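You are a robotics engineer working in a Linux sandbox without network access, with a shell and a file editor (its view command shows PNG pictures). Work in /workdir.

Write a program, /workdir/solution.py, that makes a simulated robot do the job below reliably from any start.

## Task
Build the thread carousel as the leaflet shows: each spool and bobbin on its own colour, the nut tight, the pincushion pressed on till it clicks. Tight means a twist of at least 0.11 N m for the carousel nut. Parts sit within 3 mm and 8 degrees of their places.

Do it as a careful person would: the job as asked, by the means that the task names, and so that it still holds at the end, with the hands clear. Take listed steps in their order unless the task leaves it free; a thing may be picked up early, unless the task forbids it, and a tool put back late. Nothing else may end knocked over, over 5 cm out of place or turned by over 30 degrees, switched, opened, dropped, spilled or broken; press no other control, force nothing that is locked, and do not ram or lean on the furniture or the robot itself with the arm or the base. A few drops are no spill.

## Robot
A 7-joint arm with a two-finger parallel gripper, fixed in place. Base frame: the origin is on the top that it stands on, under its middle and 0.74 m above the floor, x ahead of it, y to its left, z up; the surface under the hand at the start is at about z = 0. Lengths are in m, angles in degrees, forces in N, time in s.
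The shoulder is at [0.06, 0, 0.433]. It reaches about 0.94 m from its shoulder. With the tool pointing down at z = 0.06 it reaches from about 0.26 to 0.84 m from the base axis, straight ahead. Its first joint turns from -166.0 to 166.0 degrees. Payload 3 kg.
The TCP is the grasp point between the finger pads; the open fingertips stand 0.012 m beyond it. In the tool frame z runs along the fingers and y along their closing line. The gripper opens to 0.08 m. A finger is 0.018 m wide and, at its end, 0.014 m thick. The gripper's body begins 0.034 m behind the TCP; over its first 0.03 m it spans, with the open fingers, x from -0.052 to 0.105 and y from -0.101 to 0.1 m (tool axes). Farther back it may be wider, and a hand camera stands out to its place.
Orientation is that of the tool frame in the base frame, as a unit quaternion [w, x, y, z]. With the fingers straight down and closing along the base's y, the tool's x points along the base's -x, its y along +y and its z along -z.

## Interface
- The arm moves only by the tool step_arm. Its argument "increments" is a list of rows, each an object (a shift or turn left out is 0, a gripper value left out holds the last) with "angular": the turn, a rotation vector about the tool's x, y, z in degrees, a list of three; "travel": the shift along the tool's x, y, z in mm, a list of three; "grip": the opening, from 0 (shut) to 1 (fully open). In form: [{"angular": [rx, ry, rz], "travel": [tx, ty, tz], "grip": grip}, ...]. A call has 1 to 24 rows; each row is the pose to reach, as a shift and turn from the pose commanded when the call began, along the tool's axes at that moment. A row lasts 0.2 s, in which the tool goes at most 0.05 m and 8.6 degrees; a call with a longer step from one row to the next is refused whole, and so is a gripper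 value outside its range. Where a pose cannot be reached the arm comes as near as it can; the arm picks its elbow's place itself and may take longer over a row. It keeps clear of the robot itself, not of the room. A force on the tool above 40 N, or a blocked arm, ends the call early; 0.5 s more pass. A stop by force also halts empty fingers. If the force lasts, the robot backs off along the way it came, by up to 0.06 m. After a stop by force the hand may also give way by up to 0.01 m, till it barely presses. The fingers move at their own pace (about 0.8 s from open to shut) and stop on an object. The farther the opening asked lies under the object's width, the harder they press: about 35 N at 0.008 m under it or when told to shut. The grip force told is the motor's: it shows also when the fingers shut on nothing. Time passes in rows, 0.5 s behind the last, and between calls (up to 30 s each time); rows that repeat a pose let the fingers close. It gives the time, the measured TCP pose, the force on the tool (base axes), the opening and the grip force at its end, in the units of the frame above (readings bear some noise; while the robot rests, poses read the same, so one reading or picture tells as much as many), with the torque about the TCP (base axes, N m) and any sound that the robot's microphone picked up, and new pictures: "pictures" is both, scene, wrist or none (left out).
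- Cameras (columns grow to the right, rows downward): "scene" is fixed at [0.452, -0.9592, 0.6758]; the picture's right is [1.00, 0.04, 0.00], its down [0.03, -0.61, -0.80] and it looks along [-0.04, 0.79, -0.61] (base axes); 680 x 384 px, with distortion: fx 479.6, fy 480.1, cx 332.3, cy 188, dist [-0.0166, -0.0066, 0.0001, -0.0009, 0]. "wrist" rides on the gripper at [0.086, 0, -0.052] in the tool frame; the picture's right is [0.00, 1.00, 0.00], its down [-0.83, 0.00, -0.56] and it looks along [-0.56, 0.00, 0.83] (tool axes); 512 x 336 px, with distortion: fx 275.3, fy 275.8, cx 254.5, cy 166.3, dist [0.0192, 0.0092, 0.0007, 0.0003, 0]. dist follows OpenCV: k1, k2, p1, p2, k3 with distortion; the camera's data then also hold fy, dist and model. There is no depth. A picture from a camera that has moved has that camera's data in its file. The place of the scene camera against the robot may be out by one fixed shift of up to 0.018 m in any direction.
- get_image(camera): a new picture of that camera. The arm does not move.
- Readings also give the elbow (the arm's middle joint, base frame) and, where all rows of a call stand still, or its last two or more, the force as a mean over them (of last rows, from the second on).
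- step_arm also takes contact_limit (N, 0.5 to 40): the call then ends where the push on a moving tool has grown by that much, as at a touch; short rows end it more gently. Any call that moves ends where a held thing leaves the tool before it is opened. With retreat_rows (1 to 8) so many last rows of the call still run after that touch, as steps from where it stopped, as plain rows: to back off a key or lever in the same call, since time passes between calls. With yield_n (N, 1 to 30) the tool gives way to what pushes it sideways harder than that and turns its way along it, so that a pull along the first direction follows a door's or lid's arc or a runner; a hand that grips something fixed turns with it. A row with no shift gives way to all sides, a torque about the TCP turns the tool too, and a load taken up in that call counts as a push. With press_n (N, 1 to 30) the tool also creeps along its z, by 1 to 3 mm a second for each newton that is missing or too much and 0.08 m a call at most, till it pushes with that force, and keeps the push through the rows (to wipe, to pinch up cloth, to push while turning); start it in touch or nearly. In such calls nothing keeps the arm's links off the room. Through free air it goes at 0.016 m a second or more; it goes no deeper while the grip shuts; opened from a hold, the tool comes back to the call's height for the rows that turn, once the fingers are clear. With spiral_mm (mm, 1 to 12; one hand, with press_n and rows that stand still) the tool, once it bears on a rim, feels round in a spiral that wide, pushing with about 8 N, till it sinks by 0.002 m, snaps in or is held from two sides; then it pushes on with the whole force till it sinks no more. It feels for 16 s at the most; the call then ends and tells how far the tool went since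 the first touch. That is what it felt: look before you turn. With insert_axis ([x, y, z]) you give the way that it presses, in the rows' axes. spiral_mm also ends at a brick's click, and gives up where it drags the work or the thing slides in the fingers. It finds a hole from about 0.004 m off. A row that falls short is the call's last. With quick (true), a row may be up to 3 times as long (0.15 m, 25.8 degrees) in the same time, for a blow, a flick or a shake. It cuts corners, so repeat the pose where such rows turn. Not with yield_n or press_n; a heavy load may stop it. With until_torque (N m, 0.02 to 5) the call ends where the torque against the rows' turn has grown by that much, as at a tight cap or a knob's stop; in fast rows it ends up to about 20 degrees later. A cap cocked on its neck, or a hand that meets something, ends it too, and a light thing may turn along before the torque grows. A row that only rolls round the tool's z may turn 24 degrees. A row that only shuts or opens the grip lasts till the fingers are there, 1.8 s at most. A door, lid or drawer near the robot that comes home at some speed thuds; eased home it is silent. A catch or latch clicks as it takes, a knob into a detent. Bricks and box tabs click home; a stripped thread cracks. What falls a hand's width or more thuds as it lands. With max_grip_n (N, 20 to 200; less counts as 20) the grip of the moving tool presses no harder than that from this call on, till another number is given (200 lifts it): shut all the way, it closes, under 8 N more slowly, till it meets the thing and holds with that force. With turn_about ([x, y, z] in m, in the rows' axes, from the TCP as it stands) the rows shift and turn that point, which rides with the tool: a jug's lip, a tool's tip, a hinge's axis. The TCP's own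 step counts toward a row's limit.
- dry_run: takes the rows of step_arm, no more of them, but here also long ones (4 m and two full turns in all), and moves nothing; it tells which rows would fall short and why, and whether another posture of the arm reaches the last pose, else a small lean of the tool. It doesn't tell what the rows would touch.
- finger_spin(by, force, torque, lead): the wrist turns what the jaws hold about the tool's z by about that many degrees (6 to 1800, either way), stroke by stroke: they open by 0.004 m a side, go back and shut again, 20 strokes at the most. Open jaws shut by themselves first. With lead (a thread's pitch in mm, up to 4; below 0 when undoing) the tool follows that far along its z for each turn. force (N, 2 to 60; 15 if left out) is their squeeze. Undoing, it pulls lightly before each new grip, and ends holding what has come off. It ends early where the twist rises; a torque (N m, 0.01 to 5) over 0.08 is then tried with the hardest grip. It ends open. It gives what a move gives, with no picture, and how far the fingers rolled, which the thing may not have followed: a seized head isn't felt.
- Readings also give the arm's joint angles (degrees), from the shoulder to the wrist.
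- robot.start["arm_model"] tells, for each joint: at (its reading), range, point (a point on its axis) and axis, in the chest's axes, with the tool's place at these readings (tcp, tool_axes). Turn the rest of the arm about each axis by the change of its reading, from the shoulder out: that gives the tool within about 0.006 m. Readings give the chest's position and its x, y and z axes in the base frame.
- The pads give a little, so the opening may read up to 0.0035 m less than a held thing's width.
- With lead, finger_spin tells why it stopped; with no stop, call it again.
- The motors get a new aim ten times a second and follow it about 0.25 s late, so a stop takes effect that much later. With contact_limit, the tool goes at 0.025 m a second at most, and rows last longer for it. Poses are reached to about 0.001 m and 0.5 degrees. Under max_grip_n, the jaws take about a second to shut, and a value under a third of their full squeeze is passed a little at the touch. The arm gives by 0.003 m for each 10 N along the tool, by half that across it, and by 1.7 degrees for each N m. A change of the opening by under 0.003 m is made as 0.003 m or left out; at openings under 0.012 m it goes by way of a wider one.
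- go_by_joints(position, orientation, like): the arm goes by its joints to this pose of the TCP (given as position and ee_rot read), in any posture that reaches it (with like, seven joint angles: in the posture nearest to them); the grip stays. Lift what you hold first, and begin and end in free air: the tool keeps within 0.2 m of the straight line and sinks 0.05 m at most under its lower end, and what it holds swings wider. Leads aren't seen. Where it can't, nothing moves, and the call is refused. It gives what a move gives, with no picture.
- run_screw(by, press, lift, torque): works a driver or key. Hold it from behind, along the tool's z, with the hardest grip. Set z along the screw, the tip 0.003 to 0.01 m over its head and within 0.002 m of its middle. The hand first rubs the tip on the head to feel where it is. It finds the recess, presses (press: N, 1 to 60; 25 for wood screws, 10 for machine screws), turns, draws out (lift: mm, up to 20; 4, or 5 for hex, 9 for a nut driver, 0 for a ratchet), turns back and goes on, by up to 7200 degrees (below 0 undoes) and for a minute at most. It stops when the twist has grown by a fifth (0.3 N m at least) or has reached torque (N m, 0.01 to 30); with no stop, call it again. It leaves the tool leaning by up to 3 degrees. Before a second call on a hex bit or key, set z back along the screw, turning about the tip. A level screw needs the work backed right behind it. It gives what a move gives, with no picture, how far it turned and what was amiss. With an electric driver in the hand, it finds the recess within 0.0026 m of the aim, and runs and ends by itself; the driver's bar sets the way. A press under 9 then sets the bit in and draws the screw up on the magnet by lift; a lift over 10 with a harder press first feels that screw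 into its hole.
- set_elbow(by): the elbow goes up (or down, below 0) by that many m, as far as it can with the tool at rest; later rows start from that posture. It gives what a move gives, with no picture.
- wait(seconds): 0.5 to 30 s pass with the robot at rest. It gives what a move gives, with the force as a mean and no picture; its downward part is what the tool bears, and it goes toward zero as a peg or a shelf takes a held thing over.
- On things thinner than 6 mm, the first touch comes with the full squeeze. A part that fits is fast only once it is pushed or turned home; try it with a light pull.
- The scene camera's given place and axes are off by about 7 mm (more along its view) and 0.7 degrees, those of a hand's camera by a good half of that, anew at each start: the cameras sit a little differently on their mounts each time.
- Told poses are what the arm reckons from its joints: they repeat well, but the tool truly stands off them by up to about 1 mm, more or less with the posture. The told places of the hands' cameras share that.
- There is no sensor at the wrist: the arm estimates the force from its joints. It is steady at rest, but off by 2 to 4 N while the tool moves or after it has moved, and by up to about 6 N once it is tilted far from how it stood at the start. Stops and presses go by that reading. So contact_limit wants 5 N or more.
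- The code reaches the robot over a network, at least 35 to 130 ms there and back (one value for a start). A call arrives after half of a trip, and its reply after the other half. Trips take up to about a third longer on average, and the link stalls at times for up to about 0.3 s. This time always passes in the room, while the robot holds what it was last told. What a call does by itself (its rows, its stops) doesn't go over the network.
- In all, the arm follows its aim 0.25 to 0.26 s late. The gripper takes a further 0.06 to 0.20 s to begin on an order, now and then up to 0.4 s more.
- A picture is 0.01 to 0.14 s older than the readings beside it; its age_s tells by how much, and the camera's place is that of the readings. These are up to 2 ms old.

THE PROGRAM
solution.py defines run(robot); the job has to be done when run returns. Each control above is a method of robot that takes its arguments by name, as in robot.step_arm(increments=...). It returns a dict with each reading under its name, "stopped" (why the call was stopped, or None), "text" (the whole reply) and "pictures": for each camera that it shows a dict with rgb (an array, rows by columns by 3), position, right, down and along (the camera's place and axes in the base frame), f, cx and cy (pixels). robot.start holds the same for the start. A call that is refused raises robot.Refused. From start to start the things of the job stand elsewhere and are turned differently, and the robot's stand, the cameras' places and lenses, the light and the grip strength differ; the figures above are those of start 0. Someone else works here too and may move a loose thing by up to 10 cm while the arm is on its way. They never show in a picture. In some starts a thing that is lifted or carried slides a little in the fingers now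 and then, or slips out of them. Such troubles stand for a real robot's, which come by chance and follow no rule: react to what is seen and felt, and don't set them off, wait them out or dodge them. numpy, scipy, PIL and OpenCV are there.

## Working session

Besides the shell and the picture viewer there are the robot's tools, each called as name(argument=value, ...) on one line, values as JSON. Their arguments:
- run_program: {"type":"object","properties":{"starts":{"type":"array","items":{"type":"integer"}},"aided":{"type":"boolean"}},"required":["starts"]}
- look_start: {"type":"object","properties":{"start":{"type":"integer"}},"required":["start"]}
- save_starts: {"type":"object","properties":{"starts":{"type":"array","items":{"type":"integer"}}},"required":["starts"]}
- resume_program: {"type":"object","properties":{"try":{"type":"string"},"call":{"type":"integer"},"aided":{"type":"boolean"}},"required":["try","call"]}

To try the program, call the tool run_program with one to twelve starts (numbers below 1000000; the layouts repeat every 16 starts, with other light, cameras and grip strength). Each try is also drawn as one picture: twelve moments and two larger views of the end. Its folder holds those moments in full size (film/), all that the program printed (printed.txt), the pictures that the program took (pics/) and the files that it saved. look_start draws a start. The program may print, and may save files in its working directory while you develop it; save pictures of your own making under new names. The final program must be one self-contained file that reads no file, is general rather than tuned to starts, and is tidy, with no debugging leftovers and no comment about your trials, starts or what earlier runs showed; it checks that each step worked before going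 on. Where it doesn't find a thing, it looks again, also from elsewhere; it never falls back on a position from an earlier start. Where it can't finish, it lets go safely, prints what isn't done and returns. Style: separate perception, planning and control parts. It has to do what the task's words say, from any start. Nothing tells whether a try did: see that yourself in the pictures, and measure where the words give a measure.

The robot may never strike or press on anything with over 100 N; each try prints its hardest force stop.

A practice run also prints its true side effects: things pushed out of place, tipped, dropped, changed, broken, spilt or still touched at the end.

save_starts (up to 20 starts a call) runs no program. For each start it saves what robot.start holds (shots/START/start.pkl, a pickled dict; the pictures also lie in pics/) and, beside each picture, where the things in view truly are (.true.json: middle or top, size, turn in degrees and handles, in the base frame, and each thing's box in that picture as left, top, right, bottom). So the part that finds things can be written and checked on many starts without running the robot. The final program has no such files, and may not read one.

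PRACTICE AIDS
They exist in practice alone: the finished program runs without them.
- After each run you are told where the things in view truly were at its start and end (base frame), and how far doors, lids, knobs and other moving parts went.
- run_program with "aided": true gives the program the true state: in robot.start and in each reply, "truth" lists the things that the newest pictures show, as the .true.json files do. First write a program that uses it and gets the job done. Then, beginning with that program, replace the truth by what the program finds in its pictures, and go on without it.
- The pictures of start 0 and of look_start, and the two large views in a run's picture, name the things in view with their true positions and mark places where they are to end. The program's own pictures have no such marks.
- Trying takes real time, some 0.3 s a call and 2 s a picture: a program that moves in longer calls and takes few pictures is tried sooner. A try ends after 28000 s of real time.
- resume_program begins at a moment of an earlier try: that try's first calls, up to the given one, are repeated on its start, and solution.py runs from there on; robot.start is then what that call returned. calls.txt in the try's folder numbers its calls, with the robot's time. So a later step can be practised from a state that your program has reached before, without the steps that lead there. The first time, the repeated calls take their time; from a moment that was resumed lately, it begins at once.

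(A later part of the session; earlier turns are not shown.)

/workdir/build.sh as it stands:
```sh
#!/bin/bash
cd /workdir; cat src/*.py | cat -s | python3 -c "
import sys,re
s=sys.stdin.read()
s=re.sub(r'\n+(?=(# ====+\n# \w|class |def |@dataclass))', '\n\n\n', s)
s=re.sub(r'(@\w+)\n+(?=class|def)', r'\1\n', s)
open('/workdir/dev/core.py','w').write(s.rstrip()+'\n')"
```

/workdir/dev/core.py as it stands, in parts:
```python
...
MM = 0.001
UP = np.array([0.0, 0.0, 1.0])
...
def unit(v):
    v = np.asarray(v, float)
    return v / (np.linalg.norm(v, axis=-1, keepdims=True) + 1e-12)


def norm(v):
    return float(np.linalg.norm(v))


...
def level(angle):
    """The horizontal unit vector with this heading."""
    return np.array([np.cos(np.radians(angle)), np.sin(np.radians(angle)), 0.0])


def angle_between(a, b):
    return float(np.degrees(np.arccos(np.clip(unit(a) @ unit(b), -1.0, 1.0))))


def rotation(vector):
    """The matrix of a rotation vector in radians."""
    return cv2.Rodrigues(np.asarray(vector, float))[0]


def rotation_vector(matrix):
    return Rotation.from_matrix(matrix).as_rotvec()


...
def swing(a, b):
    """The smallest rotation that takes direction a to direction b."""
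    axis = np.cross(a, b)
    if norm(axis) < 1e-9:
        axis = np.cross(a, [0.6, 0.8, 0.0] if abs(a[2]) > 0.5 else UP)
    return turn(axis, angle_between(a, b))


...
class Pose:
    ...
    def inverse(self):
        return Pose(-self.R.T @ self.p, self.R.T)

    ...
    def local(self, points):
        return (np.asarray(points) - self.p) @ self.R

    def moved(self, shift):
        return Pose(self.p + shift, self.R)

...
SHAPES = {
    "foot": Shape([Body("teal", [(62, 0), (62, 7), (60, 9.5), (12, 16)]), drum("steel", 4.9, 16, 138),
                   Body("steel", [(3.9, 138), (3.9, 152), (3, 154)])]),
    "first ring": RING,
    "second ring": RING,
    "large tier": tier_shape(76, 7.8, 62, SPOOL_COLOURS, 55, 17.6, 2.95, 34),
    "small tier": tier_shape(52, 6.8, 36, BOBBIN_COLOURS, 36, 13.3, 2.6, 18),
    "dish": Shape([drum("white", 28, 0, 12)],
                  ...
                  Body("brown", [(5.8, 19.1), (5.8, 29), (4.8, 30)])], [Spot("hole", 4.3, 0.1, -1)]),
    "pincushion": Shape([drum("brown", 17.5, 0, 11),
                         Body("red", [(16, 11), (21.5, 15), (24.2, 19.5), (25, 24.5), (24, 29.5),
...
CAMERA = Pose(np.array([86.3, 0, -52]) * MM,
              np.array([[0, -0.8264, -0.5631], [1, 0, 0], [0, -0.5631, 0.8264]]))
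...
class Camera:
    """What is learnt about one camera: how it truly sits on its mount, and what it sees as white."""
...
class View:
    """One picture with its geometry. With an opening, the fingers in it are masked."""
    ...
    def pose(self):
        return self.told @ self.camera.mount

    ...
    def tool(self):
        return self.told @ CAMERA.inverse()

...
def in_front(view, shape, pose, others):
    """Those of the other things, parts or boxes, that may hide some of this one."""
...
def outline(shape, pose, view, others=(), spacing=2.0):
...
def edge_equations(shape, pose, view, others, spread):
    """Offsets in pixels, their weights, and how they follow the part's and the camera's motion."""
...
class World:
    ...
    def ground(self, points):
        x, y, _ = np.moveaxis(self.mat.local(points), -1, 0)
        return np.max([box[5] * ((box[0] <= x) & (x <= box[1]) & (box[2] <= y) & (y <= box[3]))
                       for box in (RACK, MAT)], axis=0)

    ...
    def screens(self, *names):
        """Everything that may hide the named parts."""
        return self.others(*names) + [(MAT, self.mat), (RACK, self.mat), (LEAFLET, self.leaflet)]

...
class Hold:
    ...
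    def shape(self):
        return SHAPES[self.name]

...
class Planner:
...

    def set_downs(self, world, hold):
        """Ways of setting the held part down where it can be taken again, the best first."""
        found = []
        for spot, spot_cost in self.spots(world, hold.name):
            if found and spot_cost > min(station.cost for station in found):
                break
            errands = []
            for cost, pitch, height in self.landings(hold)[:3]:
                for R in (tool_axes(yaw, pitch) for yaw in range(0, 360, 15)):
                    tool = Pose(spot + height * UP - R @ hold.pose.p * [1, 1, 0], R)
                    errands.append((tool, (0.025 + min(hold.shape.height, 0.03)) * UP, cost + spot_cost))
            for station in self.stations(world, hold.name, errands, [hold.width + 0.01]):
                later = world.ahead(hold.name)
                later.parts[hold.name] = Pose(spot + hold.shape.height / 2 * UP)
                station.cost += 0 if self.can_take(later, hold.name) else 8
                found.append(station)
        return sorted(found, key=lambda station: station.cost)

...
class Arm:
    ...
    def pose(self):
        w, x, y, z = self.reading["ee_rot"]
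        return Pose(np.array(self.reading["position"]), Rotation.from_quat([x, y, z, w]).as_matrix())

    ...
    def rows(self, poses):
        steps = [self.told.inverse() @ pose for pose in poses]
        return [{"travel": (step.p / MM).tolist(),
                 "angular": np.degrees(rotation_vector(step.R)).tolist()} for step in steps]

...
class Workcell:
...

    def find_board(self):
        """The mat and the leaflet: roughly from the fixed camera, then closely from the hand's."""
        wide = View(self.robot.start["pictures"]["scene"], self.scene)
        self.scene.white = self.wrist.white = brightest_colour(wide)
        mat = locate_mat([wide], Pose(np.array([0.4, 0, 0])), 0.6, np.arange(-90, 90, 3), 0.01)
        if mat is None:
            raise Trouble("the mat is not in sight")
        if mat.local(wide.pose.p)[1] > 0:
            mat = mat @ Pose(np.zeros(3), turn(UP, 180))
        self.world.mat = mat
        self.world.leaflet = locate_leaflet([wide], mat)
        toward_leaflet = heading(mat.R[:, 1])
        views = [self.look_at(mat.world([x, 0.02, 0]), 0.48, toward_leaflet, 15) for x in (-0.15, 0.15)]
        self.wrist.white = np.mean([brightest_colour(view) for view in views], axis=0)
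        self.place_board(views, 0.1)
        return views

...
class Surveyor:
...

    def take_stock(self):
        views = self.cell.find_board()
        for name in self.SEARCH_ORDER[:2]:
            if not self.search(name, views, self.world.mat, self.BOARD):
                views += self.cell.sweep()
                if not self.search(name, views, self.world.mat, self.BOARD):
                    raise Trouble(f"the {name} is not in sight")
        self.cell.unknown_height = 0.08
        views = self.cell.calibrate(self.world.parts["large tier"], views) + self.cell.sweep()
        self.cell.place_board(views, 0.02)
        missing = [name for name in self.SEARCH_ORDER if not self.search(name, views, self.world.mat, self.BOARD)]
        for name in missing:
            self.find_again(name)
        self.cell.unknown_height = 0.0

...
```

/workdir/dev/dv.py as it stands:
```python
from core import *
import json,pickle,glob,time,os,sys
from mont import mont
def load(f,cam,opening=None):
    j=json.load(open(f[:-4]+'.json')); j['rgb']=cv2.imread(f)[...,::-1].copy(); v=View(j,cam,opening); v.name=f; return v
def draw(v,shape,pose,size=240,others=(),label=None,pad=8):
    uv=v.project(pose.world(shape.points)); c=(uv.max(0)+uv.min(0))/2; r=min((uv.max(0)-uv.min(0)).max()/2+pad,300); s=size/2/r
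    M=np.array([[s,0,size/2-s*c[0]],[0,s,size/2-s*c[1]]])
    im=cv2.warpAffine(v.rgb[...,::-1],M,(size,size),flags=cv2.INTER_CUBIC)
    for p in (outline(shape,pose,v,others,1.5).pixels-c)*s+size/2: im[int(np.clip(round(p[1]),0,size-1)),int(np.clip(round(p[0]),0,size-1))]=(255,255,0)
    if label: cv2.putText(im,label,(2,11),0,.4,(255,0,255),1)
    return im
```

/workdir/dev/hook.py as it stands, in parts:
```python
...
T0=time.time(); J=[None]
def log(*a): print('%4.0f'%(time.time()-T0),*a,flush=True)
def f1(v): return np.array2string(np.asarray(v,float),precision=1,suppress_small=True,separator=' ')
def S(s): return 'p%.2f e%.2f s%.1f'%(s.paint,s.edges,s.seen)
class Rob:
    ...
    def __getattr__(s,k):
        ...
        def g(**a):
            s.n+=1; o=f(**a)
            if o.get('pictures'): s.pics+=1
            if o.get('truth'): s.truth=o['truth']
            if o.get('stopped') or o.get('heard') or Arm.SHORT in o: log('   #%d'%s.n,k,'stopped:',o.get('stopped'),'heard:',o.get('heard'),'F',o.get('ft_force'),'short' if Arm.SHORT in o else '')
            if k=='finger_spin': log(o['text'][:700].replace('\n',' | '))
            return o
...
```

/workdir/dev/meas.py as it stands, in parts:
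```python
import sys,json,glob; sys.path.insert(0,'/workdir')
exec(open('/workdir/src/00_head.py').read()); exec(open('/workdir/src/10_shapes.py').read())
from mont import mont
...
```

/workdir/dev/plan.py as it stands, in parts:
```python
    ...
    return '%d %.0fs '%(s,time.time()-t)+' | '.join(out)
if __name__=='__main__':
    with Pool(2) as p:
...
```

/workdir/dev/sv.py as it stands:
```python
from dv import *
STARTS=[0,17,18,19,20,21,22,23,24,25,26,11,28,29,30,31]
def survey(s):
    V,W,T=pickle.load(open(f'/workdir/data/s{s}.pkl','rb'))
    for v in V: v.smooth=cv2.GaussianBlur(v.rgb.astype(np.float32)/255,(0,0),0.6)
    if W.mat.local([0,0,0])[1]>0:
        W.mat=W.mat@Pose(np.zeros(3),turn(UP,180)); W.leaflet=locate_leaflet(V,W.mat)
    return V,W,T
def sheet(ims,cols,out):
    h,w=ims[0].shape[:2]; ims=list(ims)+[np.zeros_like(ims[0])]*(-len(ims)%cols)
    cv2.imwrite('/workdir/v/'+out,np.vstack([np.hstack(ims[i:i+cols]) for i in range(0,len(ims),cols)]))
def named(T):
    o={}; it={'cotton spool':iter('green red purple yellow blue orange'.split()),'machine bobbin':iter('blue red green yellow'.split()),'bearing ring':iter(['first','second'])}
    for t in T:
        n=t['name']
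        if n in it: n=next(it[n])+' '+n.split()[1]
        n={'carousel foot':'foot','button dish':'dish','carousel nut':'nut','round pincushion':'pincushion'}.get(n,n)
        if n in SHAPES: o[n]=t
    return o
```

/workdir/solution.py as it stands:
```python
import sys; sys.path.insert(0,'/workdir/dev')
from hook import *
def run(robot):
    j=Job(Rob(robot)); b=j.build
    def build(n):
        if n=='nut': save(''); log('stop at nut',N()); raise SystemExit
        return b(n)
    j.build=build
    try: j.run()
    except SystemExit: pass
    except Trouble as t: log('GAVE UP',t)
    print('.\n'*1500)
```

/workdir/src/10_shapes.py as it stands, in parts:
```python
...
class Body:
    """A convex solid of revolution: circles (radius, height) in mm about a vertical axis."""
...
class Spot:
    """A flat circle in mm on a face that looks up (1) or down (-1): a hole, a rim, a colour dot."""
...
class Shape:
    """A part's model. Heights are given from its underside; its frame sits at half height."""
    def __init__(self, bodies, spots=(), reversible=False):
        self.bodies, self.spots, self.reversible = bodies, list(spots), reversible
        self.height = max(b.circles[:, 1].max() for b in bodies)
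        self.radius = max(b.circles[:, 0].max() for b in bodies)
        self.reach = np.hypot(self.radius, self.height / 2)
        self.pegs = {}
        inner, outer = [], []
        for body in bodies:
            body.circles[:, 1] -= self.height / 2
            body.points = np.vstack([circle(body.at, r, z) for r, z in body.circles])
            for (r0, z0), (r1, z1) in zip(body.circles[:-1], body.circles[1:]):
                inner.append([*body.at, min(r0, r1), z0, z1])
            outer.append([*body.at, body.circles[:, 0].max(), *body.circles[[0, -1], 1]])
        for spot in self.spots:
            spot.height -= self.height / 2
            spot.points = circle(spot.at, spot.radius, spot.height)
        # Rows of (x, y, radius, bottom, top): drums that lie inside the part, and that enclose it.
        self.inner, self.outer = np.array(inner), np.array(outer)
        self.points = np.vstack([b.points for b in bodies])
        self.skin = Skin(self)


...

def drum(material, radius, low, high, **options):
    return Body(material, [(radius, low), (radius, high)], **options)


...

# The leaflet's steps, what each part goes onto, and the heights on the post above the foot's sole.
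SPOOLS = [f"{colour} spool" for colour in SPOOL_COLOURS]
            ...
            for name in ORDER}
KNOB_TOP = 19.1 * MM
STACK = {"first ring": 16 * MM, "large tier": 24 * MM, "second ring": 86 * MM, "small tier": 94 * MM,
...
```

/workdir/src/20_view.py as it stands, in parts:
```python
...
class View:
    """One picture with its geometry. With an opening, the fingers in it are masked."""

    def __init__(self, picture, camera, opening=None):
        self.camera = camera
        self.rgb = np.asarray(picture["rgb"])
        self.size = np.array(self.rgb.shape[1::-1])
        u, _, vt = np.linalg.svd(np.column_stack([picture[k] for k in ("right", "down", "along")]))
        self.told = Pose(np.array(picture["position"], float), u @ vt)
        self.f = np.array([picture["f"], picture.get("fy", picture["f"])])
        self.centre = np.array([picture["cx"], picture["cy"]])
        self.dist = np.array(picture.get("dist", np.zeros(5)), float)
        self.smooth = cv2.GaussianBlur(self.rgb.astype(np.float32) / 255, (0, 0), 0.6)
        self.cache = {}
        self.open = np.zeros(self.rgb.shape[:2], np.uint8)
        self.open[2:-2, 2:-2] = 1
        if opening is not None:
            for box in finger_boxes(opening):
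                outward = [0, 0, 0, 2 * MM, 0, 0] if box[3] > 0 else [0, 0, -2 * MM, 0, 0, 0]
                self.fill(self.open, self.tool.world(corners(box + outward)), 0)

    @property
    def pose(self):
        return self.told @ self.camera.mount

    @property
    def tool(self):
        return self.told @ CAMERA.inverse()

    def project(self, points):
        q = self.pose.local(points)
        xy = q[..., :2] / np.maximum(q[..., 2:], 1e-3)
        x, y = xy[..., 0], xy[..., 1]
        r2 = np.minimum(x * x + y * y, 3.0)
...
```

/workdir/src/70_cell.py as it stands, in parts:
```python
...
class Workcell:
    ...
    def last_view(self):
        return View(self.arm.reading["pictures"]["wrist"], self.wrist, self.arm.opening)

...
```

```bash
cd /workdir && python3 - <<'E'
p='dev/hook.py'; s=open(p).read()
s=s.replace("def log(*a): print('%4.0f'%(time.time()-T0),*a,flush=True)","def log(*a):\n    with open('log.txt','a') as f: print('%4.0f'%(time.time()-T0),*a,file=f)\ncore.print=lambda *a:log('!!',*a)")
s=s.replace("'stopped:',o.get('stopped'),","'stopped:',(o.get('stopped') or '')[:70],")
open(p,'w').write(s)
E
sed -i "/print('.\\\\n'/d" solution.py
grep -v "^\.$" runs/013_start0/printed.txt | grep -v "confirm\|inspect" | sed -n '/red spool/,$p' | cut -c1-140 | head -48; echo; grep -v "^\.$" runs/013_start24/printed.txt | sed -n '/== large/,$p' | cut -c1-140 | head -44
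```

```text
 103 == red spool #86
 108  pick psi 0 c0.4(y-150 p-0 r-0 o42)
 119  in hand [-0.8 -0.2  6.1] told [-0.3  0.9 -0.1] d [-1.1 -0.2 -0. ] psi 0.8 y -0.1 p0.89 e0.72 s1.6 o27.8 err [-1.1 -1.3 -0.1] #98
 121  in hand [-0.8 -0.2  6.1] told [-0.4  0.2 -0.3] d [ 0. -0. -0.] psi 0.9 y -0.1 p0.92 e0.82 s1.6 o27.8 err [-1.5 -0.6  0.1] #99
 121  thread c0.0(y48 p1 r-0 o36) #99
 129  in hand [-0.8 -0.1  6.1] told [ 0.8 -0.3 -0.1] d [0.  0.1 0. ] psi 0.7 y -0.2 p0.97 e0.73 s1.6 o27.8 err [-0.1 -0.5 -0.7] #105
 129  carrier True p0.87 e0.74 s1.8 yaw 78.0 err [-0.3 -1.2  0.6]
 135    #107 step_arm stopped: stopped in row 11: the force on the tool changed by as much as was asked; the commanded pose now lies on the 
 138  in hand [-0.8 -0.1  6.1] told [ 1.6 -0.3  0. ] d [ 0.  0. -0.] psi 1.1 y -0.3 p0.98 e0.73 s1.6 o27.8 err [ 0.4 -0.  -0.4] #109
 138  carrier True p0.87 e0.71 s1.6 yaw 79.6 err [-0.  -1.3  0.8]
 140  in hand [-0.8 -0.1  6. ] told [ 1.3 -0.6  0.5] d [ 0.  0. -0.] psi 1.2 y -0.3 p0.98 e0.74 s1.6 o27.8 err [ 0.3 -0.3 -0.6] #111
 140  carrier True p0.89 e0.72 s1.6 yaw 79.6 err [-0.2 -1.6  0.8]
 144    #113 step_arm stopped: stopped in row 9: the force on the tool changed by as much as was asked; the commanded pose now lies on the r
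 146  in hand [-0.8 -0.1  6. ] told [ 1.2 -0.5  0.6] d [ 0. -0. -0.] psi 1.3 y -0.4 p0.97 e0.74 s1.6 o27.8 err [-0.1 -0.3 -0.3] #115
 146  carrier True p0.85 e0.72 s1.6 yaw 79.2 err [-0.3 -1.3  0.8]
 153  let go at [ 482.7 -137.    62.6] F [-0.8, -1.1, -0.1] #117
 159  carrier True p0.75 e0.87 s4.3 yaw 79.7 err [ 0.  -1.1  0.4]
 159  seated True p0.64 e0.82 s3.0 off [ 0.1 -0.5 -0.7] err [-0.  -0.5 -0.6] #124
 159 == orange spool #124
 163  pick psi 0 c0.1(y30 p-0 r-0 o42)
 170  in hand [-0.8 -0.   6. ] told [ 0.8 -0.5  0. ] d [-0. -0.  0.] psi -0.0 y 0.1 p0.00 e0.00 s0.0 o27.8 err [-0.4 -0.4 -0. ] #137
 172  in hand [-0.8 -0.2  4.8] told [ 1.  -0.3 -0.3] d [-0.  -0.2 -1.1] psi 1.3 y 0.1 p0.93 e0.78 s1.6 o27.8 err [-0.6 -0.4  1.4] #138
 172  thread c0.1(y170 p1 r0 o36) #138
 178  in hand [-0.8 -0.3  4.8] told [0.2 0.8 0.5] d [-0. -0. -0.] psi 1.7 y 0.2 p0.92 e0.82 s1.6 o27.8 err [ 0.2 -0.2  0.9] #143
 178  carrier True p0.85 e0.72 s1.6 yaw 79.6 err [ 0.5 -1.2  0.6]
 180  in hand [-0.8 -0.2  4.8] told [ 0.1  0.4 -0.1] d [-0.  0. -0.] psi 1.8 y 0.2 p0.90 e0.82 s1.6 o27.8 err [-0.4 -0.1  1.3] #145
 180  carrier True p0.84 e0.69 s1.6 yaw 79.7 err [ 0.3 -0.8  0.9]
 187  let go at [ 430.3 -155.9   61.7] F [-0.7, -1.0, 0.5] #147
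 194  carrier True p0.75 e0.87 s3.9 yaw 79.8 err [-0.7 -0.9  0.7]
 194  seated True p0.80 e0.78 s3.0 off [ 0.6 -0.5 -0.6] err [-0.1 -0.9 -0.3] #157
 194 == yellow spool #157
 198  pick psi 0 c0.3(y130 p0 r-0 o42)
 204  in hand [-1.4 -0.   5.7] told [0.3 0.6 0.3] d [-1.1 -0.  -0. ] psi 0.9 y -0.3 p0.92 e0.75 s1.6 o28.2 err [-0.7 -0.1 -0. ] #168
 206  in hand [-1.4 -0.1  5.8] told [0.3 0.5 0.2] d [ 0.  -0.1  0.2] psi 1.0 y -0.4 p0.83 e0.78 s1.6 o28.2 err [-0.6  0.  -0. ] #169
 206  thread c0.1(y-130 p1 r-0 o36) #169
 214  in hand [-1.4 -0.2  5.7] told [-0.4  0.1 -0.4] d [ 0.  -0.1 -0.1] psi 1.3 y -0.4 p0.74 e0.82 s1.6 o28.2 err [-0.7 -0.8  0. ] #175
 214  carrier True p0.77 e0.72 s1.6 yaw 79.7 err [-0.3 -0.4  0.9]
 216  in hand [-1.4 -0.2  5.7] told [-0.3  0.  -0.2] d [ 0. -0. -0.] psi 1.3 y -0.4 p0.59 e0.81 s1.6 o28.2 err [-1.2 -0.7 -0.3] #177
 216  carrier True p0.74 e0.69 s1.6 yaw 79.7 err [-0.4 -0.3  0.9]
 221    #179 step_arm stopped: stopped in row 11: the force on the tool changed by as much as was asked; the commanded pose now lies on the 
 224  in hand [-1.4 -0.2  5.7] told [-0.4  0.5  0.8] d [ 0. -0. -0.] psi 1.7 y -0.4 p0.54 e0.83 s1.6 o28.2 err [-1.  -1.1 -0.2] #181
 224  carrier True p0.72 e0.70 s1.6 yaw 79.9 err [-0.4  0.1  0.8]
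 228    #183 step_arm stopped: stopped in row 10: the force on the tool changed by as much as was asked; the commanded pose now lies on the 
 230  in hand [-1.4 -0.2  5.7] told [ 0.2 -0.2 -0.1] d [ 0.  0. -0.] psi 1.7 y -0.4 p0.63 e0.83 s1.6 o28.2 err [-1.4 -0.6  0.5] #185
 230  carrier True p0.79 e0.71 s1.6 yaw 79.4 err [-0.5  0.1  0.9]
 235    #187 step_arm stopped: stopped in row 11: the force on the tool changed by as much as was asked; the commanded pose now lies on the 
yellow spool: the yellow spool does not go on
 241  in hand [-1.4 -0.2  5.5] told [ 0.  -0.5 -0.1] d [ 0.   0.  -0.1] psi 2.4 y -0.3 p0.94 e0.81 s1.6 o28.2 err [-0.5 -1.1  0.3] #193

 125 == large tier #112
 130  inspect large tier [696.  313.7  39. ] tilt 0 err [-0.  -1.3  0. ]
 131  pick psi 0 c0.0(y119 p0 r0 o38)
 134  confirm [-0.2  0.   0.2] [-0.2 -1.3  0.2] #121
 137  in hand [-0.   0.3 24.8] told [0.  0.4 0.1] d [ 0.1  0.3 -0. ] psi 0.1 y 0.0 p0.76 e0.67 s1.9 o25.8 err [-0.8 -0.7  0.3] #123
 140  in hand [ 0.   0.3 24.5] told [0.1 0.8 0.3] d [ 0.   0.  -0.3] psi -0.1 y 0.0 p0.78 e0.74 s1.9 o25.8 err [-1.1 -1.   0.4] #124
 140  thread c1.1(y170 p-0 r0 o34) #124
 143  in hand [ 0.   0.3 24.5] told [-0.2  0.5 -0.2] d [ 0. -0.  0.] psi -0.0 y 0.0 p0.74 e0.74 s1.9 o25.8 err [-0.7 -1.3  0.3] #129
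 143  carrier True p-0.32 e0.57 s0.0 yaw -0.3 err [-0.5 -1.1  0.1]
 149  let go at [525.2 251.6 109. ] F [-1.2, -0.2, 0.4] #132
 153  carrier True p0.00 e0.59 s0.0 yaw -0.3 err [-0.2 -0.8  0.1]
 153  seated True p0.76 e0.91 s5.0 off [0.7 0.  0. ] err [-0.8 -0.8  0.1] #138
 153 == red spool #138
 158  inspect red spool [288.8  98.8  14.5] tilt 90 err [-0.2 -0.2  0.5]
 158  pick psi -45 c0.7(y-92 p45 r-0 o42)
 161  confirm [-0.1 -0.4 -0.1] [-0.3 -0.6  0.4] #146
 163  in hand [1.2 0.3 6.9] told [-0.4 -0.6 -0.1] d [-1.9  0.3  1.1] psi 132.0 y 0.3 p0.96 e0.85 s1.5 o27.4 err [-0.8 -2.2 -1.7] #148
 165  in hand [1.5 0.3 6.6] told [ 0.5 -0.4  0.1] d [ 0.3  0.  -0.3] psi 132.0 y 0.2 p0.96 e0.85 s1.5 o27.4 err [-0.5 -1.4 -1.4] #149
red spool: the red spool cannot be put on as it is held
 171  in hand [1.6 0.3 6.5] told [0.6 0.5 0. ] d [ 0.1  0.  -0.1] psi 132.3 y 0.1 p0.96 e0.84 s1.5 o27.4 err [-0.3  0.5 -1.2] #153
 174  let go at [256.2 374.2  23.4] F [-0.5, -0.3, 1.9] #154
 175 == red spool #156
 178  inspect red spool [255.5 374.5  22.5] tilt 90 err [-0.5 -0.5  0.5]
 178  pick psi -55 c0.0(y105 p35 r-0 o42)
 180  confirm [-0.  -0.1 -0. ] [-0.5 -0.6  0.5] #164
 183  in hand [2.4 0.2 5.6] told [ 0.1  0.8 -0.3] d [-0.3  0.2 -0.2] psi 123.7 y 0.0 p0.96 e0.83 s1.5 o27.3 err [-0.7  0.6  0.5] #166
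 185  in hand [2.3 0.3 5.7] told [-0.   1.1  0.2] d [-0.1  0.   0.1] psi 123.6 y 0.0 p0.94 e0.81 s1.5 o27.3 err [-0.9  0.3  0.4] #167
red spool: the red spool cannot be put on as it is held
 189  in hand [2.3 0.3 5.7] told [0.7 1.1 0.3] d [ 0.  0. -0.] psi 123.4 y 0.0 p0.94 e0.82 s1.5 o27.3 err [-0.1  0.6  0.3] #170
 191  let go at [256.4 374.1  23.5] F [0.1, -0.4, 0.4] #171
 193 == red spool #173
 196  inspect red spool [255.4 373.7  22.5] tilt 90 err [-0.6 -0.3  0.5]
 196  pick psi -55 c0.0(y75 p35 r-0 o42)
 198  confirm [-0.2 -0.   0. ] [-0.8 -0.3  0.5] #181
 201  in hand [1.8 0.2 5.3] told [ 0.6  0.5 -0. ] d [-0.5  0.2 -0.3] psi 124.0 y 0.0 p0.93 e0.81 s1.5 o27.3 err [-0.2  0.4  0.5] #183
 203  in hand [1.7 0.3 5.4] told [0.7 0.6 0.3] d [-0.   0.   0.1] psi 123.9 y -0.0 p0.95 e0.83 s1.5 o27.3 err [-0.5  0.1  0.8] #184
red spool: the red spool cannot be put on as it is held
 207  in hand [1.7 0.3 5.4] told [1.  0.3 0.4] d [-0.  0.  0.] psi 123.8 y -0.0 p0.94 e0.82 s1.5 o27.3 err [-0.4  0.2  0.4] #187
 209  let go at [256.  374.3  23.3] F [-0.2, 0.5, 1.3] #188
 211 == red spool #190
 214  inspect red spool [255.4 374.1  22.5] tilt 90 err [-0.6  0.1  0.5]
 215  pick psi -55 c0.0(y75 p35 r-0 o42)
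 217  confirm [-0.2 -0.  -0. ] [-0.8  0.1  0.5] #198
 220  in hand [2.2 0.2 5.1] told [0.4 0.6 0.4] d [-0.2  0.2 -0.1] psi 124.1 y -0.1 p0.95 e0.83 s1.5 o27.3 err [-0.5  0.5  0.5] #200
```

```bash
cd /workdir/dev && cat > cs.py <<'E'
from sv import *
def case(f,cam=None):
    c=pickle.load(open(f,'rb')); p=dict(c['pic']); p['rgb']=cv2.imdecode(p['rgb'],1); c['view']=View(p,cam or c['cam'],c['opening']); c['age']=p.get('age_s'); return c
def cases(run,cam=None): return [case(f,cam) for f in sorted(glob.glob(f'/workdir/runs/{run}/cases/*.pkl'))]
E
python3 - <<'E'
from cs import *
C=cases('013_start0')
c=[x for x in C if x['n']==98][0]
for t in c['truth'][:6]: print({k:v for k,v in t.items() if k!='box'})
d=np.array([np.r_[1e3*(x['view'].tool.p-x['told'].p),1e3*(x['pose'].p-x['told'].p),np.degrees(rotation_vector(x['view'].tool.R@x['told'].R.T)),np.degrees(rotation_vector(x['pose'].R@x['told'].R.T))] for x in C])
print(d.mean(0).round(2)); print(d.std(0).round(2)); print((d[:,:3]-d[:,3:6]).std(0),(d[:,6:9]-d[:,9:]).std(0))
print(d[12:30].round(2))
E
```

```text
{'name': 'carousel foot', 'centre': [0.472, -0.191, 0.085], 'size': [0.124, 0.124, 0.154], 'yaw': -45.0, 'tilt': 0, 'foot_top_z': [0.008, 0.162]}
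{'name': 'bearing ring', 'centre': [0.457, -0.341, 0.012], 'size': [0.03, 0.03, 0.008], 'yaw': 150.0, 'tilt': 0, 'foot_top_z': [0.008, 0.016]}
{'name': 'bearing ring', 'centre': [0.472, -0.191, 0.028], 'size': [0.03, 0.03, 0.008], 'yaw': -131.0, 'tilt': 0, 'foot_top_z': [0.024, 0.032]}
{'name': 'large tier', 'centre': [0.472, -0.191, 0.063], 'size': [0.152, 0.152, 0.062], 'yaw': 168.0, 'tilt': 0, 'foot_top_z': [0.032, 0.094]}
{'name': 'cotton spool', 'centre': [0.228, -0.122, 0.029], 'size': [0.029, 0.029, 0.042], 'yaw': 33.0, 'tilt': 0, 'foot_top_z': [0.008, 0.05]}
{'name': 'cotton spool', 'centre': [0.314, -0.182, 0.029], 'size': [0.029, 0.029, 0.042], 'yaw': -49.0, 'tilt': 0, 'foot_top_z': [0.008, 0.05]}
[-0.2  -0.55 -0.03  0.12  0.06 -0.05  0.   -0.04  0.05 -0.    0.02  0.02]
[0.37 0.38 0.33 0.34 0.33 0.34 0.12 0.12 0.15 0.13 0.12 0.16]
[0.20447651 0.19245347 0.17036573] [0.06210694 0.06184143 0.04172822]
[[ 0.13 -0.69  0.37  0.63  0.31  0.38 -0.1   0.12  0.14 -0.05  0.25  0.18]
 [-0.82 -0.09  0.14 -0.25  0.4   0.61  0.04  0.02 -0.09 -0.01  0.07 -0.05]
 [-0.41 -0.35 -0.65 -0.19  0.27 -0.7   0.05 -0.01 -0.16  0.03  0.11 -0.18]
 [-0.45 -0.68  0.36 -0.    0.14 -0.09 -0.08  0.16  0.03 -0.09  0.21  0.03]
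 [ 0.04 -0.84  0.42  0.52 -0.06  0.46 -0.09  0.14  0.15 -0.02  0.13  0.15]
 [-0.42 -0.85 -0.34  0.07  0.1  -0.47  0.06 -0.18  0.02  0.06 -0.15 -0.03]
 [-0.35 -1.12 -0.12  0.28 -0.55 -0.17  0.03 -0.06 -0.1   0.14 -0.11 -0.14]
 [-0.69 -0.46  0.17 -0.31  0.1   0.53  0.03 -0.04 -0.08  0.08 -0.02 -0.15]
 [-0.33 -0.56 -0.18 -0.05  0.16 -0.47  0.07 -0.04 -0.08  0.07 -0.   -0.06]
 [-0.49 -0.63  0.44 -0.29  0.02 -0.17  0.15 -0.09  0.02  0.14 -0.06  0.02]
 [-0.77 -0.17  0.31 -0.14  0.44  0.01  0.04 -0.12 -0.05  0.03 -0.07 -0.11]
 [-0.71 -0.44 -0.13 -0.29 -0.1  -0.07 -0.08 -0.14  0.11 -0.14 -0.21  0.08]
 [-0.19 -0.77 -0.55  0.34  0.24 -0.86  0.01 -0.01  0.15  0.03  0.04  0.05]
 [ 0.02 -0.68 -0.01  0.28  0.18  0.12 -0.1  -0.1   0.08 -0.03  0.02  0.07]
 [ 0.15 -0.87  0.04  0.44  0.07  0.02  0.05  0.03  0.08  0.11  0.04  0.03]
 [-0.33 -0.49  0.24 -0.15  0.15  0.13 -0.11 -0.08 -0.02 -0.16 -0.04 -0.08]
 [-0.47 -0.71 -0.2  -0.34 -0.18 -0.46 -0.09 -0.07 -0.05 -0.06 -0.1  -0.08]
 [ 0.07 -0.5  -0.29  0.56 -0.08 -0.46 -0.1  -0.06 -0.01 -0.06 -0.1  -0.08]]
```

```bash
cd /workdir/dev && python3 - <<'E'
from cs import *
for s in range(0,16,2):
    st=pickle.load(open(f'/workdir/shots/{s}/start.pkl','rb')); v=View(st['pictures']['wrist'],Camera()); print(s,(1e3*(v.tool.p-st['position'])).round(2),st['chest position'],end=' | ')
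C=cases('013_start24')
d=np.array([1e3*(x['view'].tool.p-x['pose'].p) for x in C]); print('\n',d.mean(0),d.std(0))
d=np.array([1e3*x['pose'].local(x['view'].tool.p) for x in C]); print(d.mean(0),d.std(0))
E
cat > bundle.py <<'E'
from cs import *
import core
def instances(C):
    I={}; ev=0
    for k,c in enumerate(C):
        W=c['world']; st=c['stack']
        if 'aim' in st or 'pick' in st and 'look' not in st or 'set_down' in st: ev+=1; continue
        if 'take_stock' in st and 'find_board' in st: continue
        if 'take_stock' in st: W=[x for x in C if 'take_stock' not in x['stack']][0]['world']
        for n,p in W.parts.items():
            cen=[t['centre']+[t['yaw']] for t in c['truth'] if n.split()[-1] in t['name'] and norm(p.p-t['centre'])<.004]
            if n in('nut','pincushion'): cen=[[0]]
            if not cen or norm(c['view'].pose.p-p.p)>.3+SHAPES[n].radius: continue
            key=(n,tuple(cen[0]),ev if p.p[2]>.05 or n=='foot' else 0)
            e=I.setdefault(key,dict(name=n,views=[])); e['pose']=p; e['views'].append((c,W))
    return [e for e in I.values() if len(e['views'])>=2]
def params(shape):
    P={}
    for i,pc in enumerate(shape.bodies+shape.spots):
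        if isinstance(pc,Spot): P[i]=[(pc.radius,pc.height)]
        else: P[i]=[tuple(x) for x in pc.circles]
    return P
def label(n,i):
    sh=SHAPES[n]; pc=(sh.bodies+sh.spots)[i]; kind=n if 'tier' in n else n.split()[-1]
    return (kind,('spot' if isinstance(pc,Spot) else 'body'),'off' if pc.at.any() else i)
def solve(runs,alpha=None,iters=3):
    D=[]
    for r in runs:
        cam=pickle.load(open(sorted(glob.glob(f'/workdir/runs/{r}/cases/*.pkl'))[-1],'rb'))['cam']; C=cases(r,cam); D.append((cam,C,instances(C)))
        if alpha is not None:
            off=np.mean([x['view'].tool.p-x['pose'].p for x in C],0)
            for c in C: c['view'].told=(c['told'] if alpha=='cmd' else c['pose'] if alpha=='read' else c['view'].tool.moved(-off))@CAMERA
    for it in range(iters):
        idx={}; rows=[]
        def col(k): return idx.setdefault(k,len(idx))
        for ri,(cam,C,I) in enumerate(D):
            for ii,e in enumerate(I):
                n=e['name']; sh=SHAPES[n]; pose=e['pose']; P=params(sh); pcs=sh.bodies+sh.spots
                for c,W in e['views']:
                    v=c['view']; oth=in_front(v,sh,pose,W.screens(n)); edge=outline(sh,pose,v,oth)
                    if len(edge.points)<20: continue
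                    off,w,J=edge_equations(sh,pose,v,oth,1.8)
                    cols=[col((ri,ii,j)) for j in range(6)]+[col((ri,'m',j)) for j in range(6)]; Js=[J]
                    L=pose.local(edge.points); g=J[:,:3]@pose.R; ex={}
                    for i in set(edge.pieces):
                        m=edge.pieces==i; pc=pcs[i]; rad=unit(np.column_stack([L[:,:2]-pc.at,0*L[:,0]])); zs=np.array([z for _,z in P[i]])
                        for j in range(len(zs)):
                            share=m*(np.interp(L[:,2],zs,np.eye(len(zs))[j]) if len(zs)>1 else 1)
                            lab=label(n,i)+(j,round(P[i][j][0]*1e3,1),round((P[i][j][1]+sh.height/2)*1e3,1))
                            for t,val in (('r',(g*rad).sum(1)),('z',g[:,2])): ex[lab+(t,)]=ex.get(lab+(t,),0)+share*val
                        if pc.at.any(): k=label(n,i)+('circle',); ex[k]=ex.get(k,0)+m*(g[:,:2]@unit(pc.at))
                    cols+=[col(k) for k in ex]; rows.append((cols,np.column_stack([J]+list(ex.values())),off,w))
                col((ri,'z'))
        N=np.zeros((len(idx),)*2); b=np.zeros(len(idx)); res=0; sw=0
        for cols,J,off,w in rows: N[np.ix_(cols,cols)]+=J.T@(J*w[:,None]); b[cols]+=J.T@(w*off); res+=w@off**2; sw+=w.sum()
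        for k,i in idx.items():
            if isinstance(k[0],str): N[i,i]+=1/(.002)**2*(1e4 if k[-1]=='z' and k[-2]==0 and k[1]=='body' else 1)
            else: N[i,i]+=1/(.01 if k[-1]=='z' or k[2]%6<3 else .1)**2
        for ri,(cam,C,I) in enumerate(D):
            for ii,e in enumerate(I):
                if (ri,ii,2) not in idx: continue
                sh=SHAPES[e['name']]; p=e['pose']; W=e['views'][-1][1]
                if angle_between(p.axis,UP)<1.5:
                    z0={'large tier':.032,'small tier':.102}.get(e['name'],.040) if p.p[2]>.05 and e['name']!='foot' else W.ground(p.p)
                    if abs(p.p[2]-sh.height/2-z0)<.002 and not('spool' in e['name'] and p.p[2]>.05):
                        a=np.zeros(len(idx)); a[idx[ri,ii,2]]=1; a[idx[ri,'z']]=-1; k=1/(.00003)**2; N+=k*np.outer(a,a); b+=k*a*(z0+sh.height/2-p.p[2])
                        t=rotation_vector(swing(p.axis,UP))
                        for j in (0,1): N[idx[ri,ii,3+j],idx[ri,ii,3+j]]+=1e7; b[idx[ri,ii,3+j]]+=1e7*t[j]
        x=np.linalg.solve(N,b); sd=np.sqrt(np.diag(np.linalg.inv(N)))
        print('iter',it,'rms',np.sqrt(res/sw).round(3),'after',np.sqrt((res-x@b)/sw).round(3),'weight',round(sw))
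        # update poses and mounts with the shape held as it is only on early passes
        if it<iters-1:
            keep=[i for k,i in idx.items() if not isinstance(k[0],str)]; y=np.zeros(len(idx)); y[keep]=np.linalg.solve(N[np.ix_(keep,keep)],b[keep])
            for ri,(cam,C,I) in enumerate(D):
                s=y[[idx[ri,'m',j] for j in range(6)]]; cam.mount=cam.mount@Pose(s[:3],rotation(s[3:]))
                for ii,e in enumerate(I):
                    if (ri,ii,0) in idx: s=y[[idx[ri,ii,j] for j in range(6)]]; e['pose']=Pose(e['pose'].p+s[:3],rotation(s[3:])@e['pose'].R)
    for ri,(cam,C,I) in enumerate(D):
        s=x[[idx[ri,'m',j] for j in range(6)]]; o=C[-1]['cam'].mount; m=cam.mount@Pose(s[:3],rotation(s[3:]))
        print('mount',(m.p*1e3).round(2),np.degrees(rotation_vector(m.R)).round(2),'was',(o.p*1e3).round(2),np.degrees(rotation_vector(o.R)).round(2),'z off %.2f'%(1e3*x[idx[ri,'z']]))
    return {k:(x[i]*1e3,sd[i]*1e3) for k,i in idx.items() if isinstance(k[0],str)}
def report(R):
    last=None
    for k in sorted(R,key=str):
        if R[k][1]>.25: continue
        if k[:3]!=last: print('\n',*k[:3],end=': '); last=k[:3]
        print(('(%g,%g)%s'%k[4:] if k[-1]!='circle' else 'circle')+'%+.2f'%R[k][0],end=' ')
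    print()
if __name__=='__main__':
    for a in ('cmd','read'): print(a); solve(sys.argv[1:],a,2)
    report(solve(sys.argv[1:],'cam'))
E
export OMP_NUM_THREADS=1 OPENBLAS_NUM_THREADS=1; time python3 bundle.py 013_start0 013_start24
```

```text
0 [-0.3  -0.74  0.3 ] [0.0, -0.0001, 0.433] | 2 [-0.49  0.29  0.01] [-0.0, 0.0001, 0.4331] | 4 [ 0.57 -0.31  0.16] [-0.0002, 0.0002, 0.4332] | 6 [ 0.13 -0.47  0.24] [-0.0, -0.0002, 0.433] | 8 [-0.53  0.63  0.24] [0.0002, -0.0002, 0.4331] | 10 [-0.26  0.85  0.2 ] [-0.0001, 0.0001, 0.4331] | 12 [ 0.65 -0.06  0.25] [0.0, -0.0002, 0.4331] | 14 [ 0.11 -0.33  0.22] [-0.0002, -0.0002, 0.4329] | 
 [-0.61786201 -0.42383421  0.05577248] [0.20565413 0.16070425 0.15473132]
[0.35673962 0.24047745 0.03920021] [0.46010701 0.45015465 0.23578349]
cmd
iter 0 rms 0.757 after 0.321 weight 41259
iter 1 rms 0.617 after 0.435 weight 48087
mount [ 1.69  2.48 -1.02] [-0.15 -0.11 -0.16] was [ 1.61  2.59 -1.82] [-0.17 -0.09 -0.13] z off 0.27
mount [-6.16 -2.51 -0.72] [ 0.27 -0.05  0.16] was [-5.75 -2.5  -0.45] [ 0.26 -0.12  0.17] z off 0.58
read
iter 0 rms 0.74 after 0.119 weight 42086
iter 1 rms 0.536 after 0.419 weight 52232
mount [ 1.94  2.43 -0.91] [-0.09 -0.17 -0.18] was [ 1.61  2.59 -1.82] [-0.17 -0.09 -0.13] z off -0.05
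mount [-6.05 -2.93 -0.12] [ 0.24 -0.07  0.14] was [-5.75 -2.5  -0.45] [ 0.26 -0.12  0.17] z off 0.09
iter 0 rms 0.713 after nan weight 43425
iter 1 rms 0.52 after 0.359 weight 53104
iter 2 rms 0.483 after 0.345 weight 54958
mount [ 1.85  2.8  -1.12] [-0.11 -0.15 -0.16] was [ 1.61  2.59 -1.82] [-0.17 -0.09 -0.13] z off 0.32
mount [-6.12 -2.91  0.07] [ 0.19 -0.06  0.14] was [-5.75 -2.5  -0.45] [ 0.26 -0.12  0.17] z off 0.07

 bobbin body 0: (10.3,0)r-0.21 (10.3,0)z+0.00 (10.3,1)r-0.06 
 bobbin body 1: (9.5,1)r+0.18 (9.5,1)z-1.14 (9.5,11)r-0.26 
 bobbin body 2: (10.3,11)r+0.08 (10.3,11)z+0.34 (10.3,12)r-0.17 (10.3,12)z-0.52 
 bobbin spot 3: (2.9,12)r-0.12 (2.9,12)z-0.54 
 dish body 0: (28,0)r-0.31 (28,0)z+0.01 (28,12)r-0.05 (28,12)z-0.44 
 dish spot 1: (25.2,12)r-0.41 (25.2,12)z-0.44 
 dish spot 2: (8.7,12)r+0.17 (8.7,12)z-0.50 
 foot body 0: (62,0)r-0.25 (62,0)z-0.01 (62,7)r-0.03 (62,7)z-0.13 
 foot body 1: (4.9,16)r-0.04 (4.9,16)z-0.20 (4.9,138)r+0.05 
 foot body 2: (3.9,138)r+0.09 (3.9,152)r+0.01 
 large tier body off: circle+0.02 (3,7.8)r+0.04 (3,7.8)z+0.43 (3,32)r+0.03 (3,32)z+0.10 
 large tier body 0: (76,0)r-0.36 (76,0)z+0.01 (76,7.8)r-0.04 (76,7.8)z-0.48 
 large tier body 1: (12.5,7.8)r+0.33 (12.5,7.8)z+0.18 (12.5,62)r+0.19 (12.5,62)z-0.30 
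 large tier spot off: circle+0.01 (17.6,8)r+0.17 (17.6,8)z-0.03 
 nut body 0: (8,0)z+0.00 
 nut body 1: (15,5.1)r+0.12 (15,5.1)z+0.58 (15,19.1)r-0.03 (15,19.1)z+0.05 
 nut body 2: (5.8,19.1)r+0.04 (5.8,19.1)z+0.65 (5.8,29)r+0.05 
 pincushion body 0: (17.5,0)r+0.30 (17.5,0)z-0.00 
 pincushion body 1: (25,24.5)r-0.01 
 pincushion spot 2: (4.7,40.3)r+0.14 
 ring body 0: (14.2,0)z-0.00 (14.9,0.7)r-0.40 (14.9,0.7)z-0.82 (14.9,7.3)r-0.06 (14.9,7.3)z-0.15 
 small tier body off: circle-0.03 (2.6,6.8)r-0.13 (2.6,6.8)z+1.27 (2.6,16)r+0.06 
 small tier body 0: (52,0)r-0.46 (52,0)z-0.02 (52,6.8)r-0.11 (52,6.8)z+0.59 
 small tier body 1: (12.5,6.8)r+0.30 (12.5,6.8)z+1.07 (12.5,36)r+0.17 (12.5,36)z-0.13 
 small tier spot off: circle-0.00 (13.3,7)r-0.06 (13.3,7)z+0.92 
 spool body 0: (14.5,0)r-0.22 (14.5,0)z+0.01 (14.5,3)r-0.00 (14.5,3)z+0.26 
 spool body 1: (13.4,3)r-0.01 (13.4,3)z+0.32 (13.4,39)r+0.01 (13.4,39)z-0.56 
 spool body 2: (14.5,39)r-0.14 (14.5,39)z-0.61 (14.5,42)r-0.02 (14.5,42)z-0.55 
 spool spot 3: (3.4,42)r-0.02 (3.4,42)z-0.67 
 spool spot 4: (3.4,0)r-0.13 (3.4,0)z-0.02 /workdir/dev/bundle.py:70: RuntimeWarning: invalid value encountered in sqrt
  print('iter',it,'rms',np.sqrt(res/sw).round(3),'after',np.sqrt((res-x@b)/sw).round(3),'weight',round(sw))

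real	0m17.839s
user	0m17.368s
sys	0m0.464s
```

```bash
cd /workdir && python3 - <<'E'
p='src/10_shapes.py'; s=open(p).read()
a=s.index('def drum('); b=s.index('# The leaflet\'s steps')
s=s[:a]+'''def drum(material, radius, low, high, bevels=(0, 0), **options):
    """A cylinder whose lower and upper edges may be broken."""
    below, above = bevels
    circles = [(radius - below, low), (radius, low + below), (radius, high - above), (radius - above, high)]
    return Body(material, list(dict.fromkeys(circles)), **options)


def spool_shape(colour):
    return Shape([drum("wood", 14.5, 0, 3.3, (0.7, 0)), drum(colour, 13.4, 3.3, 38.7),
                  drum("wood", 14.5, 38.7, 42, (0, 0.7))],
                 [Spot("hole", 3.3, 41.6), Spot("hole", 3.3, 0.4, -1)], reversible=True)


def bobbin_shape(colour):
    return Shape([drum(colour, 10.25, 0, 1, (0.3, 0)), drum(colour, 9.4, 1, 10.7, weight=0.3),
                  drum(colour, 10.25, 10.7, 11.7, (0, 0.3))],
                 [Spot("hole", 2.8, 11.5), Spot("hole", 2.8, 0.2, -1)], reversible=True)


def tier_shape(radius, height, colours, peg_circle, dot, peg, peg_top):
    plate = 8
    bodies = [drum("wood", radius, 0, plate, (0.8, 0.8)),
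              drum("wood", 12.8, plate, height, (0, 0.5), weight=0.5)]
    spots = [Spot("hole", 5.3, height - 0.5, weight=0.5)]
    places = [peg_circle * level(360.0 * k / len(colours))[:2] for k in range(len(colours))]
    for colour, at in zip(colours, places):
        bodies.append(Body("wood", [(peg, plate), (peg, peg_top - 2), (peg - 1, peg_top)], at, 0.5))
        spots.append(Spot(colour, dot, plate, at=at))
    shape = Shape(bodies, spots)
    shape.pegs = {c: np.array([*at, plate - height / 2]) * MM for c, at in zip(colours, places)}
    shape.peg_length = (peg_top - plate) * MM
    return shape


SPOOL_COLOURS = ("red", "orange", "yellow", "green", "blue", "purple")
BOBBIN_COLOURS = ("red", "yellow", "green", "blue")
RING = Shape([drum("brass", 14.9, 0, 8, (0.5, 0.5))], [Spot("hole", 5.4, 7.8), Spot("hole", 5.4, 0.2, -1)],
             reversible=True)
SHAPES = {
    "foot": Shape([Body("teal", [(61.5, 0), (62, 0.5), (62, 7), (60, 9.5), (12, 16)]),
                   drum("steel", 4.9, 16, 138), Body("steel", [(3.95, 138), (3.95, 152), (3, 154)])]),
    "first ring": RING,
    "second ring": RING,
    "large tier": tier_shape(76, 62, SPOOL_COLOURS, 55, 17.75, 3.0, 34),
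    "small tier": tier_shape(52, 36, BOBBIN_COLOURS, 36, 13.25, 2.55, 18),
    "dish": Shape([drum("white", 28, 0, 12, (0.6, 0.6))],
                  [Spot("rim", 24.8, 11.6), Spot("rim", 8.85, 11.5), Spot("hole", 5.0, 11.5)]),
    "nut": Shape([drum("brown", 8, 0, 5.5), drum("brown", 15.05, 5.5, 19.5, (0, 0.5)),
                  Body("brown", [(5.85, 19.5), (5.85, 29), (4.8, 30)])], [Spot("hole", 4.3, 0.1, -1)]),
    "pincushion": Shape([drum("brown", 17.8, 0, 11),
                         Body("red", [(16, 11), (21.5, 15), (24.2, 19.5), (25, 24.5), (24, 29.5),
                                      (21, 34.5), (15.5, 38.3), (8, 40), (3, 40.3)])],
                        [Spot("green", 4.8, 40.3)]),
    **{f"{colour} spool": spool_shape(colour) for colour in SPOOL_COLOURS},
    **{f"{colour} bobbin": bobbin_shape(colour) for colour in BOBBIN_COLOURS},
}

'''+s[b:]
s=s.replace('''            for (r0, z0), (r1, z1) in zip(body.circles[:-1], body.circles[1:]):
                inner.append([*body.at, min(r0, r1), z0, z1])
''','''            for (r0, z0), (r1, z1) in zip(body.circles[:-1], body.circles[1:]):
                inner.append([*body.at, min(r0, r1), z0, z1])
''')
s=s.replace("KNOB_TOP = 19.1 * MM","KNOB_TOP = 19.5 * MM")
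open(p,'w').write(s)
p='src/20_view.py'; s=open(p).read()
s=s.replace('''    """One picture with its geometry. With an opening, the fingers in it are masked."""

    def __init__(self, picture, camera, opening=None):
        self.camera = camera
''','''    """One picture with its geometry. For the hand's camera, the tool's pose and opening are given."""

    def __init__(self, picture, camera, tool=None, opening=None):
        self.camera, self.tool = camera, tool
''')
s=s.replace("self.told = Pose(np.array(picture[\"position\"], float), u @ vt)","self.told = tool @ CAMERA if tool else Pose(np.array(picture[\"position\"], float), u @ vt)")
s=s.replace("        if opening is not None:\n","        if tool:\n")
s=s.replace('''    @property
    def tool(self):
        return self.told @ CAMERA.inverse()

''','')
open(p,'w').write(s)
p='src/70_cell.py'; s=open(p).read()
s=s.replace('self.wrist, self.arm.opening)','self.wrist, self.arm.pose, self.arm.opening)')
open(p,'w').write(s)
p='dev/cs.py'; s=open(p).read()
s=s.replace("c['cam'],c['opening'])","c['cam'],c['pose'],c['opening'])")
open(p,'w').write(s)
p='dev/bundle.py'; s=open(p).read()
s=s[:s.index("if __name__")]+"if __name__=='__main__': report(solve(sys.argv[1:],None,4))\n"
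s=s.replace("if R[k][1]>.25","if R[k][1]>.3")
open(p,'w').write(s)
E
./build.sh; cd dev; export OMP_NUM_THREADS=1 OPENBLAS_NUM_THREADS=1; python3 bundle.py 013_start0 013_start24 2>/dev/null
```

```text
iter 0 rms 0.729 after nan weight 39908
iter 1 rms 0.476 after 0.398 weight 51952
iter 2 rms 0.425 after 0.382 weight 54291
iter 3 rms 0.415 after 0.38 weight 54737
mount [ 1.99  2.36 -0.84] [-0.1  -0.18 -0.18] was [ 1.61  2.59 -1.82] [-0.17 -0.09 -0.13] z off -0.10
mount [-6.11 -3.07 -0.04] [ 0.23 -0.06  0.13] was [-5.75 -2.5  -0.45] [ 0.26 -0.12  0.17] z off -0.02

 bobbin body 0: (10,0)r-0.15 (10,0)z+0.00 (10.2,0.3)r-0.11 (10.2,0.3)z-0.12 (10.2,1)r-0.02 (10.2,1)z-0.00 
 bobbin body 1: (9.4,1)r+0.19 (9.4,1)z-0.66 (9.4,10.7)r-0.20 
 bobbin body 2: (10.2,10.7)r+0.13 (10.2,10.7)z+0.69 (10.2,11.4)r-0.08 (10.2,11.4)z-0.01 (10,11.7)z+0.29 
 dish body 0: (27.4,0)z-0.00 (28,0.6)r-0.14 (28,0.6)z-0.26 (28,11.4)r-0.07 (28,11.4)z-0.10 
 foot body 0: (61.5,0)r-0.05 (61.5,0)z+0.00 (62,0.5)r-0.27 (62,0.5)z-0.11 (62,7)r-0.06 (62,7)z-0.01 
 foot body 1: (4.9,16)r-0.04 (4.9,16)z-0.17 (4.9,138)r+0.06 
 foot body 2: (4,138)r+0.08 (4,152)r-0.04 (4,152)z+0.09 (3,154)r-0.07 
 large tier body off: circle+0.05 (3,8)r-0.00 (3,8)z+0.22 (3,32)r-0.02 (3,32)z+0.21 (2,34)r+0.20 
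 large tier body 0: (75.2,0)r+0.42 (75.2,0)z+0.00 (76,0.8)r-0.36 (76,0.8)z-0.46 (76,7.2)r+0.00 (76,7.2)z-0.02 
 large tier body 1: (12.8,8)r+0.11 (12.8,8)z+0.14 (12.8,61.5)r+0.03 (12.8,61.5)z-0.04 
 large tier spot off: circle+0.01 (17.8,8)r+0.04 (17.8,8)z+0.00 
 nut body 0: (8,0)r-0.53 (8,0)z+0.00 
 nut body 1: (15,5.5)r+0.03 (15,5.5)z+0.16 (15,19)r+0.11 (15,19)z-0.20 
 nut body 2: (5.9,19.5)r+0.01 (5.9,19.5)z+0.29 (5.9,29)r+0.07 (5.9,29)z-0.03 
 pincushion body 0: (17.8,0)r+0.27 (17.8,0)z-0.00 
 pincushion body 1: (25,24.5)r-0.00 
 pincushion spot 2: (4.8,40.3)r-0.02 
 ring body 0: (14.4,0)z+0.00 (14.9,0.5)r-0.42 (14.9,0.5)z-0.75 (14.9,7.5)r-0.06 (14.9,7.5)z-0.22 
 small tier body off: circle-0.01 (2.6,8)r-0.05 (2.6,8)z+0.25 (2.6,16)r+0.12 
 small tier body 0: (51.2,0)r+0.24 (51.2,0)z-0.00 (52,0.8)r-0.62 (52,0.8)z-0.98 (52,7.2)r-0.12 (52,7.2)z+0.30 
 small tier body 1: (12.8,8)r+0.07 (12.8,8)z+0.26 (12.8,35.5)r-0.04 
 small tier spot off: circle+0.01 (13.2,8)r-0.01 (13.2,8)z+0.16 
 spool body 0: (13.8,0)r-0.15 (13.8,0)z-0.00 (14.5,0.7)r-0.04 (14.5,0.7)z+0.62 (14.5,3.3)r-0.01 (14.5,3.3)z+0.44 
 spool body 1: (13.4,3.3)r-0.03 (13.4,3.3)z+0.55 (13.4,38.7)r+0.00 (13.4,38.7)z-0.16 
 spool body 2: (14.5,38.7)r-0.15 (14.5,38.7)z-0.30 (14.5,41.3)r-0.02 (14.5,41.3)z+0.08 (13.8,42)r-0.04 (13.8,42)z+0.03 
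```

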